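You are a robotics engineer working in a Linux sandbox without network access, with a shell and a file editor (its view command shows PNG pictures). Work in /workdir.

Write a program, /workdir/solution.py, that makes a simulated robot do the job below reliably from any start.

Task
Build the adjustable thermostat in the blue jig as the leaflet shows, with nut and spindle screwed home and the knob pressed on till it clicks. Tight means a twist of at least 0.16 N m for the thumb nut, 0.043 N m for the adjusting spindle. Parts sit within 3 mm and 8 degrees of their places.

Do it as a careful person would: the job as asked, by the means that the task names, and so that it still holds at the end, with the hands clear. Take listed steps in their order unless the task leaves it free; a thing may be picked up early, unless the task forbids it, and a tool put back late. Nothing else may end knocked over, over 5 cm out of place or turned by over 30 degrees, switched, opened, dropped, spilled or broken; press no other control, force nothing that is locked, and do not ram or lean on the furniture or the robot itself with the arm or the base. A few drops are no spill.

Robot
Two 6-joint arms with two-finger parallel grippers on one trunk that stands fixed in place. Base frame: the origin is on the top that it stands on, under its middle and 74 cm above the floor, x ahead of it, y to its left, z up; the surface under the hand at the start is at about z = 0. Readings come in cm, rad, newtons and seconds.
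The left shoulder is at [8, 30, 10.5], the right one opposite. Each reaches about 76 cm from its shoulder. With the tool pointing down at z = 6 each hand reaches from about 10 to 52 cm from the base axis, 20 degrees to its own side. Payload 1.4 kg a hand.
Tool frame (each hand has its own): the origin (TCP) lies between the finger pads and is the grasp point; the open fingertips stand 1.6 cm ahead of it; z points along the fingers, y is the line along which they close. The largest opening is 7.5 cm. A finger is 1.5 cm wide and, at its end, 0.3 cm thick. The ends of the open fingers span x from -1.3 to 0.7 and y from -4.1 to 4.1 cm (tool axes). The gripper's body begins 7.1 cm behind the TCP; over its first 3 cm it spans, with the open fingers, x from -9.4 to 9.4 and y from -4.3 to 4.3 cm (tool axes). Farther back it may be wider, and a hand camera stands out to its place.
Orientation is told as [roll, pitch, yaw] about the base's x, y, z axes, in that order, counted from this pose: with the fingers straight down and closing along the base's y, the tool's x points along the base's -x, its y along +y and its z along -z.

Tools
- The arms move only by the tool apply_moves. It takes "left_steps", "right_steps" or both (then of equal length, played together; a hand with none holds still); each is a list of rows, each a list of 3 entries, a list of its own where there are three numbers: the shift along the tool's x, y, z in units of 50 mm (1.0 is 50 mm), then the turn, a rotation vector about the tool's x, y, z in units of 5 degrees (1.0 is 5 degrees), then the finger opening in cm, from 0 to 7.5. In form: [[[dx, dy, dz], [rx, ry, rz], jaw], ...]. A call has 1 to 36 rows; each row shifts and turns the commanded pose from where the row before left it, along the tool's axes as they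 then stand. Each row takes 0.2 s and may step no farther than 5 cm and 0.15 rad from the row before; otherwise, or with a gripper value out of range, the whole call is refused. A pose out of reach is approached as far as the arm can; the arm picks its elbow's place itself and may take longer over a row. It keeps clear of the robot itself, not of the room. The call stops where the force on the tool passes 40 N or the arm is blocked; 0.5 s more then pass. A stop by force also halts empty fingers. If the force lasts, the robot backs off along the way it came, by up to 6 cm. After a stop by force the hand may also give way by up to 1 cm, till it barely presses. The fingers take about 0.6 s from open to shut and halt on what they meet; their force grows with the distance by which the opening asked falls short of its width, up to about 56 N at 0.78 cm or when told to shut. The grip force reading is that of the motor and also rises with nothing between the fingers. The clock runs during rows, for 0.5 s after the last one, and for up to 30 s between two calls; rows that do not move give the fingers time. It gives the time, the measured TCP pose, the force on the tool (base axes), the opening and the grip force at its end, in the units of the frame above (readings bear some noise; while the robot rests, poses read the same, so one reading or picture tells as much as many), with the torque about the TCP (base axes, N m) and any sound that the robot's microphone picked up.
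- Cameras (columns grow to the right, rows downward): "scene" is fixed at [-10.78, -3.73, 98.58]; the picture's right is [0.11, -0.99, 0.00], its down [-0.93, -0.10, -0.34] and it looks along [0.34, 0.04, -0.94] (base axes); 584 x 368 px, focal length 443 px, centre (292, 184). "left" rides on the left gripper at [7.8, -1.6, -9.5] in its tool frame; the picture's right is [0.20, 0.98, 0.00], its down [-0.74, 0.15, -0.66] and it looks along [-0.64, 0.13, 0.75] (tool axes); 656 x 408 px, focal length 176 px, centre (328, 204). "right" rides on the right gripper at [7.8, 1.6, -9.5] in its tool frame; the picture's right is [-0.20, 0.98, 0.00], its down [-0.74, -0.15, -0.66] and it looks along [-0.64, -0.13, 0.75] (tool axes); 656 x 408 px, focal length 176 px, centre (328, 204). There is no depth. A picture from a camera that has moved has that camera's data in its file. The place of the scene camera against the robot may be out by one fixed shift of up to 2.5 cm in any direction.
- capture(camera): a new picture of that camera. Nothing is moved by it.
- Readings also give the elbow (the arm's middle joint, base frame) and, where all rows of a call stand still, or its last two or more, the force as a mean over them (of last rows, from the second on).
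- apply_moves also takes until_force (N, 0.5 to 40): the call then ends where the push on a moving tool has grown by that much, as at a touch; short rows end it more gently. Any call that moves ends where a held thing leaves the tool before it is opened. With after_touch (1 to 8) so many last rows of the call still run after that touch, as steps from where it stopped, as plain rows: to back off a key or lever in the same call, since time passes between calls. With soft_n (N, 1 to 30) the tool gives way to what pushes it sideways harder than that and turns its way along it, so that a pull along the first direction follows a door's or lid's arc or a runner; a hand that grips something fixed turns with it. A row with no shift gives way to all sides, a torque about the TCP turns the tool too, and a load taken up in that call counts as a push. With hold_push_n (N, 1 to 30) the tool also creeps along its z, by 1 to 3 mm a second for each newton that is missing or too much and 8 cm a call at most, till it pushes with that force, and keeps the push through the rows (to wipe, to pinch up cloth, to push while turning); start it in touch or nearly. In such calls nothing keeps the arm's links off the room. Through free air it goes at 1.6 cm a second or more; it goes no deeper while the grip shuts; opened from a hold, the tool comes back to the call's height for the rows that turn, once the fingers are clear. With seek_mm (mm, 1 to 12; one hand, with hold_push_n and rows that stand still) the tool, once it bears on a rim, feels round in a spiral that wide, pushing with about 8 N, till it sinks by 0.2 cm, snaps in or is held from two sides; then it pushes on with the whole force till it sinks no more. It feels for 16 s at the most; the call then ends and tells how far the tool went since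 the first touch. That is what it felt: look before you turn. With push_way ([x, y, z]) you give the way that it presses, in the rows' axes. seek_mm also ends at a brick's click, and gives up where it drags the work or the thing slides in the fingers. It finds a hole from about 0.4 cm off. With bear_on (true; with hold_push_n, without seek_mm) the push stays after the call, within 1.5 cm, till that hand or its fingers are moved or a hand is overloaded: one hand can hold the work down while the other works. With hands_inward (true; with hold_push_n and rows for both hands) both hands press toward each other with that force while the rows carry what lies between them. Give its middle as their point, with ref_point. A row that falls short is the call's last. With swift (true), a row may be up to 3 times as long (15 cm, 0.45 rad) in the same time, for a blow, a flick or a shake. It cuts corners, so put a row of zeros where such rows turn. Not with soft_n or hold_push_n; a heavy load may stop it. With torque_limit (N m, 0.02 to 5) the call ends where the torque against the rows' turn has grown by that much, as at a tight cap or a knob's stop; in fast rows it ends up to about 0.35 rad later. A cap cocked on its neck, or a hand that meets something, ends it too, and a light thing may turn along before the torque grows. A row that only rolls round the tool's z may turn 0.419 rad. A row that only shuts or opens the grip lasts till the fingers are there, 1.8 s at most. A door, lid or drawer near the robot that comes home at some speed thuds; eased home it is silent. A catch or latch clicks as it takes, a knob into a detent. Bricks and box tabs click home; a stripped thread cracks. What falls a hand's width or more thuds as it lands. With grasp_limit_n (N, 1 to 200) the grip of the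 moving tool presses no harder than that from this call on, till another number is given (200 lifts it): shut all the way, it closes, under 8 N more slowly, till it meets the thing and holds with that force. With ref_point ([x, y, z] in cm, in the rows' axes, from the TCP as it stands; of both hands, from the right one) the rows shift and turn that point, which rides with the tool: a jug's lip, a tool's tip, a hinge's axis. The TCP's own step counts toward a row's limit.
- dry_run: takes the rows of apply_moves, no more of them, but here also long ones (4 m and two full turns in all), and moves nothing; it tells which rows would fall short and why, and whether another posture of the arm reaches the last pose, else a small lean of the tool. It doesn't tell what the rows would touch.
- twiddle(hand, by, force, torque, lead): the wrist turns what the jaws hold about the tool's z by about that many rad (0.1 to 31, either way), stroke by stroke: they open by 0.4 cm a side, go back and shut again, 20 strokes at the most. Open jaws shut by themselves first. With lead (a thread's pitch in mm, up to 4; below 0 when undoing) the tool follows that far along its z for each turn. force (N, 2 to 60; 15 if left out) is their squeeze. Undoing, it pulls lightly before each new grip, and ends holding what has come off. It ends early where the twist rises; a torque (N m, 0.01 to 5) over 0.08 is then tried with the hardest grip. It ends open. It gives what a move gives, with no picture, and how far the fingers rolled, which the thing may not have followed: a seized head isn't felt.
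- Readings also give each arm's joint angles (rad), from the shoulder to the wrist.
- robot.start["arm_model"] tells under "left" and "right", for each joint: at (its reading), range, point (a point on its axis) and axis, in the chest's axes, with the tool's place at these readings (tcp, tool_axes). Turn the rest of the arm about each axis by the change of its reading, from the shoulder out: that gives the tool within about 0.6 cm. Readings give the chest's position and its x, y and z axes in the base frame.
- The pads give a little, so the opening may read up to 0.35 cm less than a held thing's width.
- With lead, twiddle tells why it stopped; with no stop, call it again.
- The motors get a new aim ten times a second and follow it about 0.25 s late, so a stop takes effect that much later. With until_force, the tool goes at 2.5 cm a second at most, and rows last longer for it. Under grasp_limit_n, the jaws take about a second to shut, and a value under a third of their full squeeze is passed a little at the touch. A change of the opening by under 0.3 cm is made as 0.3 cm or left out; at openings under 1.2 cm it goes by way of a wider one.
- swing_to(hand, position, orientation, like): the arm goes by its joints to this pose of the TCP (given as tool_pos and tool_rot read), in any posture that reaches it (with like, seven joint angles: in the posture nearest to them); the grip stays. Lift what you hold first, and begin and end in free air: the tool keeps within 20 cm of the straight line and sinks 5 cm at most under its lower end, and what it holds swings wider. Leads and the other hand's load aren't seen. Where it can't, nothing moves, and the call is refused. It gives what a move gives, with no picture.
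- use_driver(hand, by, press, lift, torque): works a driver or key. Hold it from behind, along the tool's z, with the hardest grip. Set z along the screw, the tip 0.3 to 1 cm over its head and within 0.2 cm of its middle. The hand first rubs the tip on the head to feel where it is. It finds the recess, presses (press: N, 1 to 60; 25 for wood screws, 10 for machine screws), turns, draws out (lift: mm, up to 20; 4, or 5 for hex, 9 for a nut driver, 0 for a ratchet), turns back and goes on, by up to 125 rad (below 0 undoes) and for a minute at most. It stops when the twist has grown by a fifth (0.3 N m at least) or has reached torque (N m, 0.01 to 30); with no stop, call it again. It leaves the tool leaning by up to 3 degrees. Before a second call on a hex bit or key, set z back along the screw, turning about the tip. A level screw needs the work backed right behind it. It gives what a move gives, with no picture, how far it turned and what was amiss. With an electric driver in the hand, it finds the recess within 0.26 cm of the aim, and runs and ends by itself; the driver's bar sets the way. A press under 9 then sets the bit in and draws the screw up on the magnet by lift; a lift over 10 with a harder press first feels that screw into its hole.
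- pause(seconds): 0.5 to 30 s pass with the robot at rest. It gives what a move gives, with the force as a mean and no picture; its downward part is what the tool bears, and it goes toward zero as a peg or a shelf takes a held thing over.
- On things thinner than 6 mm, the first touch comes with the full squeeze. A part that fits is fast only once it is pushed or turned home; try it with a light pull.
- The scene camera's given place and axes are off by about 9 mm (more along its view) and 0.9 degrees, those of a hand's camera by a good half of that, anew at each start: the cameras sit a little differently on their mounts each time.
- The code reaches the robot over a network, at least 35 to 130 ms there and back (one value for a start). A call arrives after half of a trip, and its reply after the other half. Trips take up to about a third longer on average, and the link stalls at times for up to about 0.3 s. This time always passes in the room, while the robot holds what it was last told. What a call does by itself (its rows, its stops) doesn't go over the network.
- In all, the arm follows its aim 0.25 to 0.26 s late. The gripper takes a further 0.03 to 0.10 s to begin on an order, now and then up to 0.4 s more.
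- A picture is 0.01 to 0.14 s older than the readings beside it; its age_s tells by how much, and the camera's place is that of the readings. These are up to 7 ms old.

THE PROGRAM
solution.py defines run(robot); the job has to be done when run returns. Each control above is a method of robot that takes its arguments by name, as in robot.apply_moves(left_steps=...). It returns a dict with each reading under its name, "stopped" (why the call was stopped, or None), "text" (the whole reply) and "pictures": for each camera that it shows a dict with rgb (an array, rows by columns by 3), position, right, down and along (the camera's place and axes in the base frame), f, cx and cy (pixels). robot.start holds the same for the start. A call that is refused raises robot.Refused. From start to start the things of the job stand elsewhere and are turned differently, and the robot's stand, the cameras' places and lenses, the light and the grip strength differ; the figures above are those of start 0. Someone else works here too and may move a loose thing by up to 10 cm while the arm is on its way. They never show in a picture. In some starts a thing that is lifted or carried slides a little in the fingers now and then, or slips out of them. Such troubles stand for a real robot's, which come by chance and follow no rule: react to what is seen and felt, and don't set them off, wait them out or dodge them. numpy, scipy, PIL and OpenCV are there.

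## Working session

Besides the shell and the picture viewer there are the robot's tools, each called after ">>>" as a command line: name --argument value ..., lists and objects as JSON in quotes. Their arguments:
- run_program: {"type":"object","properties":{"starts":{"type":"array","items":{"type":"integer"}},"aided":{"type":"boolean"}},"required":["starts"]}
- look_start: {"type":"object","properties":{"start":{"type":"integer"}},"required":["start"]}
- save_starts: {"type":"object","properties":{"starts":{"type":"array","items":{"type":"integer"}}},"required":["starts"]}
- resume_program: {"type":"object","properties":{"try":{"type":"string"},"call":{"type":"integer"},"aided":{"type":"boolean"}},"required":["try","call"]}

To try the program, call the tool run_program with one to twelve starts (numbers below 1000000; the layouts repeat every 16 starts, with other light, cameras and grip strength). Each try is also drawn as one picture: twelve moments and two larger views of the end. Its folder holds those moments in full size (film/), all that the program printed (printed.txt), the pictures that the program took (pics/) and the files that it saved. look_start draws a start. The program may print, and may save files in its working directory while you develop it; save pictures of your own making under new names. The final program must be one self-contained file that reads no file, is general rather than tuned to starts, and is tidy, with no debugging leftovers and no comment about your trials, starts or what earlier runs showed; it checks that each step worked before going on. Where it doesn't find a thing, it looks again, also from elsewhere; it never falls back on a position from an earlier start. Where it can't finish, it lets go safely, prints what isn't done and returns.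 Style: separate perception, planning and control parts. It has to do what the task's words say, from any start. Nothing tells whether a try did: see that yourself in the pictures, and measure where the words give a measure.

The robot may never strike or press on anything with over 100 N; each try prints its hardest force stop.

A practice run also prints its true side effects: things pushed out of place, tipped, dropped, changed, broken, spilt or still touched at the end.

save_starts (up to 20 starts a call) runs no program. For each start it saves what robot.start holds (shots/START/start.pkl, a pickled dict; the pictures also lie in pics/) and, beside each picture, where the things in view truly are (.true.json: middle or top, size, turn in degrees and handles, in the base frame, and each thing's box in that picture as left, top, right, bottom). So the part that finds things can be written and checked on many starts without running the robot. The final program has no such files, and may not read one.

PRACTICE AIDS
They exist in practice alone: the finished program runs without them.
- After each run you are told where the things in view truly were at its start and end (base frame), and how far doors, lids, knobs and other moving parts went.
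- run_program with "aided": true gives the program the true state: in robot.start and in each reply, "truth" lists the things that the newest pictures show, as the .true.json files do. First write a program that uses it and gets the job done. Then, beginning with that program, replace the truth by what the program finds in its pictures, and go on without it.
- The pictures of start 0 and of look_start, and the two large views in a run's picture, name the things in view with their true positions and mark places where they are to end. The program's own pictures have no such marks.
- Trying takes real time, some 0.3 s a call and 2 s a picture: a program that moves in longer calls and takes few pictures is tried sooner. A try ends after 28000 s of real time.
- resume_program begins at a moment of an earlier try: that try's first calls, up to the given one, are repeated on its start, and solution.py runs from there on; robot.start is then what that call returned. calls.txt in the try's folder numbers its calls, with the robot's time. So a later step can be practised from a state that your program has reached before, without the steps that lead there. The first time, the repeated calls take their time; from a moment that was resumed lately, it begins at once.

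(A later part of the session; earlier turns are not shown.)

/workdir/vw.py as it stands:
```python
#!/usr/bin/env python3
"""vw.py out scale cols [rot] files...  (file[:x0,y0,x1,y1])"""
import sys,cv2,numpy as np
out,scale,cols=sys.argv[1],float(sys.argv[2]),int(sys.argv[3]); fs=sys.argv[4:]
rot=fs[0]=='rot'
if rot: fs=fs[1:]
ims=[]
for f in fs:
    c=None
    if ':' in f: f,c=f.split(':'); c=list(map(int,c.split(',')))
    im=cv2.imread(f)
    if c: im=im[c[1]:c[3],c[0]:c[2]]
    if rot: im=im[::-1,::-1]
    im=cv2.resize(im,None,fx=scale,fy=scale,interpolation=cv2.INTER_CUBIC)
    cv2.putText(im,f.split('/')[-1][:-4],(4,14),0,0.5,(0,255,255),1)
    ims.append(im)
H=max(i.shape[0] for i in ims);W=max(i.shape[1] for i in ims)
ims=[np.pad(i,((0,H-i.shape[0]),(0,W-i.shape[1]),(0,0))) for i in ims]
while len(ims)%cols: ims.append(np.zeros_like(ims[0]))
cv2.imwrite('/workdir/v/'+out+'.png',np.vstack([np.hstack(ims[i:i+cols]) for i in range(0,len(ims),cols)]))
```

```bash
cd /workdir && sed -n 1,120p runs/012_start5/log.txt | cut -c1-230
```

```text
[71 37s] transfer bracket [42.62 -3.45  0.  ] 0.2s 2.05 right contact [3.18 0.   1.4 ] toolz [ 0. -0. -1.] toolx [ 0.07 -1.    0.  ] [ 0. -1.  0.]
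[73 37s] route right 1 0.1s [42.8 -6.6  7. ]
[75 41s]   look1 0.3s brack=0.99/139 jig=0.88/232 board=0.98/164 rack=0.97/34 r[-2.   1.6  1.3  0.4 -6.4 -1.2] part [-0.3  0.1  0.   0.1 -0.4 -3. ] sig [1.1 0.9 0.1 3.7 3.9 6.5]
[78 42s]   settle True 3 [ 2.5 -2.1 24.6  1.9 12.2  2.5] -> [ 0.6  0.9  1.3 -4.3  1.9  0.2]
[79 43s]   look2 0.2s brack=0.97/139 jig=0.87/255 board=0.99/144 r[-0.5  1.1  0.7 -1.7  0.3 -2. ] part [-0.1  0.   0.  -0.2 -0.7  0.2] sig [1.1 0.9 0.1 3.4 3.7 5.6]
[80 44s]   settle True 1 [ 0.9 -0.3  9.5 -2.9  2.4  2.1] -> [ -0.4  -0.3   1.4  10.9 -12.5   1.8]
[81 44s]   look3 0.2s brack=0.96/141 jig=0.93/235 board=0.99/141 r[-0.3  0.4  0.1 -0.3 -2.4 -0.2] part [-0.   0.   0.  -0.  -0.8  0.6] sig [1.1 0.9 0.1 3.1 3.6 5.3]
[83 45s]   settle True 2 [-0.1 -0.7  8.3 11.1 -9.3  1.4] -> [ 0.1 -0.2 -0.4  9.  -8.2  4.2]
[84 46s]   look4 0.2s brack=0.96/138 jig=0.90/231 board=0.98/133 r[-0.1 -0.3 -0.1  1.6 -0.9 -1.8] part [-0.   0.   0.   0.3 -0.6  0.4] sig [1.1 0.9 0.1 2.8 3.4 5.2]
[85 47s] shut 1.15 23.10
[86 47s]   look5 0.2s brack=0.95/108 jig=0.91/232 board=0.99/134 r[-0.4 -0.2 -0.1  1.3 -0.5  1.9] part [ -0.3  -0.    0.2  -7.6  -5.5 -10.4] sig [ 0.5  0.1  0.5  9.  11.3  4.5]
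[88 49s]   settle False 2 [ 0.   0.  -3.5 -0.  -0.  -0. ] -> [-0.8 -0.8 -2.5  4.  -2.3 -8.1]
[90 50s]   settle False 2 [-0.7 -0.7 -7.   4.  -2.3 -8.1] -> [-0.7 -0.9 -5.   4.1 -1.5 -7.2]
[92 51s] route right 1 0.2s [26.6 -2.3  7.7]
[94 53s] viewpoint left 0.3s [26.57  1.01  4.82] [ 1.96 13.    8.33]
[95 53s] route left 1 0.1s [35.   5.7  7. ]
[98 58s]   look6 0.7s brack=0.95/346 jig=0.99/367 board=0.80/302 rack=0.68/102 l[ 0.  -0.9  0.7 -8.5  3.7  3. ] r[-0.7  1.7  0.6  2.8  2.3 -2.7] part [ 1.1 -0.2  1.1  0.3 10.3  7.7] sig [0.3 0.1 0.3 3.3 4.8 2.4]
[99 60s]   settle True 1 [  0.    2.1 -15.1   6.9  -3.4 -11. ] -> [-0.7  0.5  0.3 -3.6 -8.7 -1.2]
[101 61s]   look7 0.5s brack=0.97/335 jig=0.98/375 board=0.74/269 rack=0.72/98 l[ 0.  -0.1  0.1 -0.3 -0.6  0.1] r[-0.4  0.6 -0.   0.8 -0.7  0.2] part [ 0.  -0.  -0.1 -0.7 -1.3  0.5] sig [0.2 0.1 0.2 2.5 3.6 2. ]
[105 64s]   settle True 4 [-0.3  1.  -3.7 -3.7 -8.2 -1.5] -> [-0.1  0.1  0.6 -0.3 -2.4 -4.2]
[107 66s]   look8 0.5s brack=0.93/317 jig=0.99/399 board=0.81/234 rack=0.60/95 l[ 0.   0.   0.  -0.4  1.  -0.8] r[ 0.   0.1  0.1  0.9  1.4 -0.5] part [ 0.  -0.   0.  -0.4 -0.3  0.3] sig [0.2 0.1 0.2 2.2 3.2 1.9]
[108 67s]   settle True 1 [-0.2  0.3 -1.7 -0.8 -0.7 -5. ] -> [ 0.3 -0.3 -0.7 -1.8  1.2 -4. ]
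[110 69s]   look9 0.4s brack=0.93/317 jig=0.97/394 board=0.77/225 rack=0.68/96 l[ 0.1  0.  -0.1 -0.   0.1 -0.3] r[-0.   0.1 -0.  -0.6 -1.8 -0.1] part [ 0.1 -0.   0.  -2.4  0.   1.1] sig [0.2 0.1 0.2 3.3 4.3 2.5]
[112 70s]   settle True 2 [ 0.3 -0.1 -3.3  1.2 -0.6 -5.1] -> [ 0.2  0.2 -0.3  4.2  5.3 -0.9]
[114 72s]   look10 0.3s brack=0.95/281 jig=0.93/491 board=0.69/215 rack=0.63/95 l[-0.1  0.1  0.   0.1 -0.1 -0.1] r[ 0.3 -0.3  0.   0.3  0.   0.7] part [ 0.2 -0.1 -0.1 -2.6  3.2 -0.4] sig [0.2 0.1 0.2 3.6 4.5 2.7]
[117 73s]   settle False 2 [ 0.1  0.  -3.5 -0.  -0.  -0. ] -> [-0.7 -0.4 -1.4 -2.8  1.9  4. ]
[118 74s]   settle True 1 [-0.6 -0.4 -5.9 -2.8  1.9  4. ] -> [  0.2   0.1  -0.1 -10.6  15.6  -0. ]
[121 76s]   look11 0.5s brack=0.93/374 jig=0.92/524 board=0.74/297 rack=0.67/101 l[-0.1  0.  -0.   0.6  0.1  0.7] r[ 0.1  0.5 -0.1  0.4  2.9 -1.7] part [ 0.4 -0.  -0.2 -1.   0.8  1.2] sig [0.2 0.1 0.1 3.1 4.  1.9]
[121 76s] CHECKPOINT 0 call 121
[121 76s] transfer bimetal [24.25 22.52  1.4 ] 0.4s 1.62 left contact [ 2.02 -0.   -0.24] toolz [ 0. -0. -1.] toolx [ 0.01  1.   -0.  ] [-0.  1.  0.]
[122 77s] route right 2 0.4s [ 42.5 -29.9  27.2]
[125 80s] route left 1 0.2s [24.2 20.5  6.8]
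[127 82s]   look12 0.3s bimet=1.00/187 jig=0.89/103 rack=0.93/363 l[ -0.5  -0.3   0.9 -11.   -4.7  -0.1] part [-0.   0.5  0.   0.3 -0.5 -6.4] sig [0.5 0.6 0.1 4.  3.9 5.2]
[130 84s]   settle True 3 [-0.1  1.5 24.4 14.1  6.3  8.1] -> [-0.2  0.3 -1.1 -2.  -4.2  1.9]
[131 85s]   look13 0.2s bimet=1.00/208 jig=0.96/68 rack=0.89/366 l[-0.6 -0.2  0.5 -4.2 -2.6 -0. ] part [-0.   0.   0.   0.4 -0.3 -0.4] sig [0.5 0.6 0.1 4.  3.7 4. ]
[132 86s]   settle True 1 [ 0.5  0.5  7.4  1.9 -2.   2.3] -> [  0.8   0.    0.3 -17.9 -14.7  -3. ]
[133 87s]   look14 0.5s bimet=1.00/215 jig=0.93/44 rack=0.90/362 l[-0.   0.2 -0.  -2.2 -0.4 -0.5] part [-0.   0.   0.   0.  -0.4  0.2] sig [0.5 0.6 0.1 3.9 3.5 3.6]
[141 91s]   settle False 8 [  0.9  -0.2   7.3 -15.7 -14.6  -2.6] -> [ -0.1   0.2  -0.1 -33.1 -40.1   0.9]
[142 92s]   look15 0.4s bimet=0.98/224 jig=0.94/33 rack=0.88/349 l[ 0.1  0.2  0.2 -2.6  0.5 -1.4] part [-0.  -0.   0.   0.3 -0.5  0.5] sig [0.5 0.6 0.1 3.9 3.4 3.4]
[150 96s]   settle False 8 [ -0.2  -0.1  -0.3 -30.7 -41.2   1.8] -> [ -0.4   0.1  -0.3 -30.9 -43.2   1.7]
[151 97s]   look16 0.3s bimet=0.99/222 jig=0.91/33 rack=0.89/347 l[-0.2  0.1  0.  -0.7 -1.6  0.3] part [-0.  -0.   0.   0.3 -0.3  0.4] sig [0.5 0.6 0.1 3.9 3.3 3.2]
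[159 101s]   settle False 8 [ -0.2   0.   -0.4 -30.5 -41.9   1. ] -> [ -0.6  -0.1  -0.2 -31.3 -42.   -3.1]
[160 102s]   look17 0.3s bimet=0.99/222 jig=0.94/32 rack=0.89/348 l[-0.4 -0.2  0.1 -0.9 -0.3  0.3] part [-0.  -0.   0.   0.3 -0.2  0.1] sig [0.5 0.6 0.1 3.8 3.2 3.2]
[168 107s]   settle False 8 [ -0.2   0.   -0.4 -30.7 -41.9  -3.5] -> [  0.    0.1  -0.3 -31.5 -42.2  -8.6]
[169 108s]   look18 0.2s bimet=0.99/225 jig=0.88/32 rack=0.86/351 l[ 0.3  0.1 -0.1 -0.6 -0.1 -0.8] part [-0.  -0.   0.   0.2 -0.2  0.1] sig [0.5 0.6 0.1 3.8 3.1 3.1]
[170 109s] shut 1.15 21.00
[171 110s]   look19 0.2s bimet=0.97/157 jig=1.00/9 rack=0.86/357 l[ 0.  -0.  -0.   0.   0.  -0.5] part [-0.  -0.4  0.   8.7 -4.6  3.9] sig [ 0.2  0.1  0.5 21.7 12.3  6.1]
[173 111s]   settle False 2 [ 0.1 -0.1 -3.5 -0.  -0.  -0. ] -> [-0.8 -0.  -0.7  4.4  4.8 10.8]
[175 113s]   settle True 2 [-0.6 -0.1 -5.2  4.4  4.8 10.8] -> [ 0.1  0.  -1.4 10.4 17.4 -1.4]
[177 114s] route left 1 0.2s [26.6  1.   9.9]
[179 117s] viewpoint right 0.4s [26.47  1.3   7.53] [ -5.61 -15.97   8.16]
[180 118s] route right 4 1.0s [16.9 -4.5  8.1]
[184 129s]   look20 0.7s bimet=0.89/240 jig=0.93/617 board=0.86/50 rack=0.61/180 l[-1.4 -0.3  0.2 -9.   1.9  2.8] r[-1.5  0.9  0.   2.3 -7.2 -2.8] part [ -0.2   0.2  -0.4  19.6   8.5 -10.2] sig [ 0.2  0.1  0.3 19.2  7.1  4.5]
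[187 132s]   settle True 3 [ -0.2   0.7 -19.  -28.2  -2.8  15. ] -> [ 0.5  0.1  0.6 -4.6 14.3 -6. ]
[189 133s]   look21 0.4s bimet=0.90/239 jig=0.96/585 board=0.94/31 rack=0.41/137 l[ 0.5  0.1  0.3 -0.9  0.6 -1.2] r[ 0.  -0.1 -0.1  0.2 -0.5  0.2] part [ 0.   0.  -0.1  0.9 -3.1 -0.6] sig [ 0.2  0.1  0.3 16.   5.9  3.6]
[197 139s]   settle False 8 [ 1.   0.1 -3.  -6.3 16.2 -6.8] -> [-0.3  0.1 -1.   2.  23.4 -6.1]
[199 141s]   look22 0.5s bimet=0.94/239 jig=0.96/575 board=0.89/38 rack=0.46/124 l[-0.6 -0.4 -0.1 -2.8 -0.1  2. ] r[ 0.1  0.   0.  -0.5 -0.3 -0. ] part [-0.   0.  -0.   0.8  0.2 -0.1] sig [ 0.1  0.1  0.2 13.9  5.1  3. ]
[203 144s]   settle True 4 [-0.9  0.4 -1.  -1.3 23.1 -3.9] -> [  0.2  -0.2  -0.   -4.3  14.3 -10.9]
[205 145s]   look23 0.5s bimet=0.89/239 jig=0.96/571 board=0.86/35 rack=0.40/121 l[-0.   0.2  0.1 -0.6 -0.1 -0.5] r[ 0.1  0.2 -0.1 -0.2 -0.1  0.5] part [ 0.   0.  -0.  -2.2 -1.5 -0.6] sig [ 0.1  0.1  0.2 12.6  4.5  2.7]
[213 151s]   settle False 8 [  0.1  -0.4   0.1  -2.6  15.7 -10.9] -> [  0.1  -0.2   0.2  -5.   17.7 -30. ]
[215 153s]   look24 0.5s bimet=0.83/239 jig=0.95/585 board=0.85/27 rack=0.42/120 l[ 0.  -0.6  0.1  0.6  1.8  1.7] r[ 0.   0.  -0.1  0.1 -0.3  0.5] part [-0.   0.  -0.  -2.5 -0.5  0.1] sig [ 0.1  0.1  0.2 11.7  4.2  2.5]
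[219 156s]   settle True 4 [  0.1   0.4   0.2  -1.8  16.2 -28.3] -> [ -0.   -0.1   0.4   1.7  18.5 -10.6]
[221 158s]   look25 0.4s bimet=0.89/238 jig=0.96/572 board=0.93/30 rack=0.45/121 l[ 0.   0.2 -0.1  0.2 -0.2 -0.8] r[ 0.1 -0.  -0.1  0.5  0.7 -0.4] part [-0.   0.  -0.  -2.2 -0.9 -0.6] sig [ 0.1  0.1  0.2 10.8  3.9  2.4]
[222 159s]   settle True 1 [  0.   -0.3  -4.    4.1  19.3 -10.9] -> [ 0.2  0.2 -0.  16.8 12.5 -1.3]
[224 160s]   look26 0.4s bimet=0.80/236 jig=0.97/574 board=0.92/26 rack=0.46/119 l[-0.1  0.1  0.1 -1.2  0.1  0.7] r[-0.   0.  -0.  -0.2 -0.2 -0.2] part [ 0.   0.  -0.  -1.1 -1.3 -1.3] sig [ 0.1  0.1  0.2 13.2  6.5  4.4]
[225 161s]   settle True 1 [ 0.1  0.1 -4.2 16.7 13.8  0.8] -> [-0.2  0.1 -0.7 18.7  8.9  0.7]
[227 163s]   look27 0.7s bimet=0.85/229 jig=0.98/574 board=0.81/21 rack=0.91/45 l[ 0.1  0.2  0.   0.2 -0.1 -0.2] r[-0.  -0.  -0.  -0.1  0.2 -0.1] part [-0.   0.   0.  -1.5  0.9  1.3] sig [ 0.2  0.1  0.2 14.5  6.7  4.6]
[235 170s]   settle False 8 [-0.1 -0.1 -5.1 20.5  8.  -0.8] -> [ 0.4 -0.2 -0.5 26.8  3.4 -6.3]
[237 172s]   look28 0.6s bimet=0.80/223 jig=0.95/570 board=0.93/15 l[-0.4 -0.2 -0.1 -0.7  1.9  1.1] r[-0.2 -0.1  0.1 -0.8 -0.4 -0.2] part [ 0.1  0.  -0.  -2.3 -0.7  1.6] sig [ 0.2  0.1  0.3 15.3  7.3  4.8]
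[245 178s]   settle False 8 [-0.2 -0.  -0.6 28.5  2.2 -6.7] -> [  0.2   0.    0.1  28.5   1.5 -11.9]
[247 180s]   look29 0.4s bimet=0.83/215 jig=0.96/565 board=0.80/10 l[-0.1 -0.1 -0.2  0.  -0.1 -1.4] r[ 0.  -0.1  0.  -0.   0.   0.4] part [ 0.  -0.   0.   0.3 -0.9 -0.4] sig [ 0.1  0.1  0.2 13.8  6.1  3.7]
[255 187s]   settle False 8 [  0.    0.1  -4.4  28.1   2.4 -12.9] -> [ 0.3  0.   0.1 40.6 -2.2  0.4]
[257 188s]   look30 0.4s bimet=0.83/197 jig=0.95/547 board=1.00/8 l[-0.1  0.   0.2 -1.  -0.9  0.6] r[-0.1 -0.  -0.   0.6  0.2  0.2] part [-0.1  0.1 -0.  -6.  -6.8 15. ] sig [ 0.2  0.1  0.3 15.5  8.   5.3]
[265 194s]   settle False 8 [  0.3  -0.1   0.3  45.6   5.2 -14.2] -> [ 0.4  0.   0.9 49.1 12.1 -4.5]
[267 196s]   look31 0.4s bimet=0.84/210 jig=0.95/557 board=1.00/14 l[-0.3  0.1 -0.2 -2.  -0.6  0.5] r[ 0.2  0.   0.1 -0.6  0.3  0.3] part [-0.  -0.  -0.   0.5 -0.4  2.2] sig [ 0.1  0.1  0.3 14.4  7.   4.3]
[275 202s]   settle False 8 [ 0.1 -0.1 -3.7 46.6 13.1 -6.2] -> [-0.1 -0.   0.4 38.6 31.2  2.7]
[277 204s]   look32 0.5s bimet=0.80/186 jig=0.97/578 board=1.00/17 l[ 0.4  0.1  0.3  0.8  1.5 -1.1] r[ 0.  -0.1  0.1  0.2 -0.3  0.3] part [ 0.  -0.  -0.   5.8 -0.3  2.7] sig [ 0.2  0.1  0.3 16.2  8.9  5.6]
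[285 211s]   settle True 8 [ 0.3 -0.   0.7 33.5 29.9 -1.1] -> [-0.2 -0.2 -0.1 -1.2 17.4  6.9]
[287 213s]   look33 0.5s bimet=0.73/182 jig=0.86/577 board=1.00/18 l[ 0.4  0.6  0.1 -0.1 -0.3 -3. ] r[-0.1  0.1  0.1  0.4  0.6 -0.8] part [-0.   0.  -0.1 -0.4 -0.8 -0.3] sig [ 0.2  0.1  0.3 15.2  8.   4.3]
[295 219s]   settle False 8 [ 0.2 -0.7 -4.4 -1.1 18.3  4.2] -> [ 0.3 -0.1  0.5 13.3 16.3  0.4]
[297 221s]   look34 0.4s bimet=0.75/165 jig=0.96/509 board=1.00/17 l[-0.2 -0.9 -0.1 -1.2  1.3  4.2] r[ 0.1 -0.1 -0.   0.4 -0.1  0.5] part [-0.1 -0.  -0.1 -3.9 -2.  -0.3] sig [ 0.2  0.1  0.3 16.9  9.5  5.8]
[305 227s]   settle False 8 [ 0.2  0.7  0.5 16.2 17.2  5. ] -> [ 0.4  0.1  0.7 16.9 19.5  4.7]
[307 229s]   look35 0.4s bimet=0.75/171 jig=0.96/494 board=0.94/17 l[-0.2 -0.1 -0.1 -2.3  1.   0.9] r[ 0.  -0.1 -0.   0.5 -0.3  0. ] part [-0.   0.   0.   0.8 -0.4  1.5] sig [ 0.2  0.1  0.3 15.9  8.5  4.6]
[312 234s]   settle True 5 [ 0.2  0.1 -3.7 13.8 18.9  4.3] -> [ 0.1  0.2  0.7 10.9 13.6 -3.1]
[314 235s]   look36 0.5s bimet=0.76/151 jig=0.95/516 board=1.00/8 l[ 0.1  0.5  0.1  1.3 -0.6 -1.3] r[-0.  -0.  -0.1 -0.1 -0.2  0.3] part [-0.   0.1 -0.1 -4.5 -2.5 -3.3] sig [ 0.2  0.1  0.3 17.5 10.6  6.2]
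[322 242s]   settle False 8 [ 0.2 -0.3 -3.5 16.7 16.7 -1.2] -> [ 0.6 -0.1 -0.2 27.1 13.7  0.3]
[324 244s]   look37 0.4s bimet=0.72/145 jig=0.96/499 board=1.00/8 l[-0.3 -0.4  0.1 -2.2  0.2  0.3] r[-0.  -0.1 -0.1  0.1  0.1  0.6] part [ 0.   0.   0.1  0.  -1.   1.1] sig [ 0.2  0.1  0.4 18.7 11.4  7. ]
[326 245s]   settle True 1 [ 0.2 -0.2 -3.5 -0.  -0.  -0. ] -> [ 0.2 -0.1 -1.2  3.8  2.9 -2.1]
[327 246s]   settle True 1 [ 0.4 -0.4 -5.7  3.8  2.9 -2.1] -> [ 0.2 -0.5 -0.6  9.  16.1 -0.6]
[330 248s]   look38 0.4s bimet=0.95/260 jig=0.97/637 board=0.96/26 rack=0.59/166 l[-0.1  0.4  0.1 -1.2  0.  -0.8] r[ 0.   0.6  0.1  0.5 -0.  -0.7] part [ -0.4  -0.    0.4  -5.4 -20.1   9.8] sig [ 0.2  0.1  0.3 18.2 11.9  5.6]
[330 248s] CHECKPOINT 1 call 330
[330 249s] transfer pin [22.51 -7.07 -0.  ] 0.4s 1.78 right contact [-0.06  0.1   0.67] toolz [ 0.    0.01 -1.  ] toolx [-0.68 -0.73 -0.  ] [ 0.   -1.    0.01]
[331 249s] route left 1 0.5s [42.7 30.  26.6]
[334 253s] route right 1 0.2s [22.6 -7.   6.3]
[336 257s]   look39 0.3s pin=1.00/19 jig=0.93/152 board=0.99/473 rack=0.97/62 r[ 0.  -0.1 -0.4  2.9  3.5 -0.3] part [-0.3  0.1 -0.   0.1  0.1 -0. ] sig [0.5 0.6 0.1 3.3 3.6 0.1]
[337 258s]   settle True 1 [ 0.4  0.1 24.  -1.6 -4.5  2.5] -> [-0.2  0.5  0.1  1.3 -3.1 -2.5]
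[338 258s]   look40 0.2s pin=0.90/21 jig=0.96/139 board=0.98/463 rack=0.96/28 r[ 0.3  0.4  0.   2.9  1.4 -2.3] part [ 0.  -0.  -0.   0.1  0.1 -0. ] sig [0.5 0.5 0.1 3.3 3.6 0.1]
[339 259s]   settle True 1 [-0.5  0.1  9.  -1.6 -4.8 -0.1] -> [ 0.9  0.   1.1 -1.  11.6 -1.1]
[340 260s]   look41 0.2s pin=1.00/22 jig=0.96/129 board=0.98/436 rack=1.00/21 r[ 0.2  0.2 -0.3 -0.4  1.9  1.4] part [ 0.   0.   0.   0.2 -0.  -0. ] sig [0.5 0.5 0.1 3.3 3.6 0.1]
[342 262s]   settle True 2 [ 0.7 -0.2  8.4 -0.5  9.6 -2.5] -> [  0.2  -0.1  -0.3  -1.9 -12.3  -4.3]
[343 262s]   look42 0.2s pin=1.00/23 jig=0.95/99 board=0.95/378 rack=0.94/18 r[-0.1 -0.   0.1 -0.  -0.9 -2.2] part [ 0.   0.   0.   0.1  0.1 -0. ] sig [0.4 0.4 0.1 3.3 3.5 0.1]
[344 263s] shut 0.28 28.30
[345 264s]   look43 0.1s pin=0.75/8 jig=0.98/93 board=0.94/385 rack=0.93/15 r[-0.1 -0.1 -0.1  0.1 -0.2  1.8] part [-0.2  0.2  0.  -3.2 -5.8  0. ] sig [ 0.3  0.4  0.5 28.3 27.2 15. ]
[347 266s]   settle True 2 [ 0.   0.  -3.5 -0.  -0.  -0. ] -> [ 0.1  0.2 -0.2  2.2  7.1  0.2]
[349 268s]   settle True 2 [ 0.2  0.2 -4.7  2.2  7.1  0.2] -> [-0.2  0.1  0.2  2.1 18.2 -8.6]
[351 269s] route right 2 0.2s [26.6 -1.   9.4]
[353 272s] viewpoint left 0.3s [26.63 -1.16  6.16] [-1.93 12.9   5.32]
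[354 273s] route left 4 0.7s [17.8  2.5  7.6]
[358 281s]   look44 0.5s pin=0.73/26 jig=0.92/495 board=0.77/306 rack=0.75/24 l[ -0.1  -1.   -0.8 -15.7  -1.    0.1] r[0.  0.2 0.3 1.9 1.  1.3] part [ -0.1   0.1  -0.5  -1.3 -12.4   0.1] sig [ 0.4  0.6  0.4 45.8 33.8 18. ]
[361 285s]   settle True 3 [ -0.4   0.2 -17.3   5.3  18.    9.7] -> [ -0.4   0.2  -0.6   4.8   3.7 -14.6]
[363 286s]   look45 0.4s pin=0.80/25 jig=0.91/498 board=0.77/272 rack=0.88/16 l[-0.   0.  -0.  -1.3 -1.5 -0.7] r[-0.9  0.7 -0.   2.4  0.8 -2.9] part [ 0.1  0.1 -0.  -9.1 -6.   0. ] sig [ 0.3  0.4  0.3 40.  29.4 18. ]
[364 288s]   settle True 1 [  0.6  -0.2  -4.1  14.8  13.  -17.3] -> [ -0.1  -0.3  -0.5  25.   12.8 -33. ]
[366 289s]   look46 0.4s pin=0.54/24 jig=0.92/489 board=0.83/270 rack=0.93/15 l[ 0.2 -0.1  0.1  0.9  0.3 -0.9] r[ 0.1  0.2 -0.   0.3 -0.2  0.9] part [ 0.1 -0.  -0.  -7.6 -5.8  0. ] sig [ 0.3  0.4  0.3 36.8 27.1 18. ]
[374 296s]   settle False 8 [ -0.1   0.   -8.5  33.1  19.  -32.4] -> [  0.1  -0.1  -0.8  51.6   3.2 -83.9]
[376 298s]   look47 0.5s pin=0.47/19 jig=0.90/529 board=0.71/224 rack=0.83/24 l[-0.   0.  -0.2 -1.3  0.8 -0.2] r[-0.2 -0.   0.2  1.3  1.  -0.7] part [-0.   0.   0.  -0.7 -1.6  0. ] sig [ 0.2  0.3  0.3 35.4 25.1 18. ]
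[384 305s]   settle False 8 [  0.1  -0.2  -8.6  52.9   6.7 -84.5] -> [   0.1   -0.2   -0.4   73.9  -12.8 -136.8]
[386 306s]   look48 0.4s pin=0.73/22 jig=0.91/494 board=0.79/138 rack=1.00/24 l[ 0.1  0.2 -0.  -0.  -0.4  0.5] r[-0.4  0.1 -0.1  1.7 -0.1  0.5] part [ 0.   0.  -0.   3.7 -0.3  0. ] sig [ 0.2  0.3  0.3 33.4 23.6 18. ]
[394 313s]   settle False 8 [   0.4   -0.5   -0.4   69.5  -11.5 -136.3] -> [   0.    -0.2   -0.8   68.8   -7.8 -115.3]
[396 314s]   look49 0.4s pin=0.58/19 jig=0.92/509 board=0.82/159 rack=1.00/21 l[-0.1  0.1  0.2  0.5 -0.6  0.1] r[-0.1  0.1 -0.   0.4  1.3 -0.7] part [ 0.  -0.   0.   0.4 -0.8  0. ] sig [ 0.2  0.3  0.2 32.1 23.1 18. ]
[404 321s]   settle False 8 [   0.1   -0.2   -0.9   69.5   -6.1 -116. ] -> [  -0.1   -0.3   -1.1   68.8   -5.7 -101.9]
```

```bash
cd /workdir && grep -n -e transfer -e shut runs/012_start5/log.txt | cut -c1-150; ls runs/012_start5/dbg | tail -2; ./vw.py o1 0.8 2 runs/012_start5/dbg/00{10,25,37,38,47,55}.jpg
```

```text
1:[71 37s] transfer bracket [42.62 -3.45  0.  ] 0.2s 2.05 right contact [3.18 0.   1.4 ] toolz [ 0. -0. -1.] toolx [ 0.07 -1.    0.  ] [ 0. -1.  0.]
10:[85 47s] shut 1.15 23.10
30:[121 76s] transfer bimetal [24.25 22.52  1.4 ] 0.4s 1.62 left contact [ 2.02 -0.   -0.24] toolz [ 0. -0. -1.] toolx [ 0.01  1.   -0.  ] [-0.  1.  0
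46:[170 109s] shut 1.15 21.00
92:[330 249s] transfer pin [22.51 -7.07 -0.  ] 0.4s 1.78 right contact [-0.06  0.1   0.67] toolz [ 0.    0.01 -1.  ] toolx [-0.68 -0.73 -0.  ] [ 0.   
102:[344 263s] shut 0.28 28.30
140:[483 390s] transfer tube [29.24 14.01  0.  ] 0.1s 2.02 left contact [-0.12  0.    1.05] toolz [-0.  0. -1.] toolx [-0.51  0.86  0.  ] [-1. -0.  0.
152:[502 405s] shut 0.80 32.40
0082.jpg
0082.pkl
```

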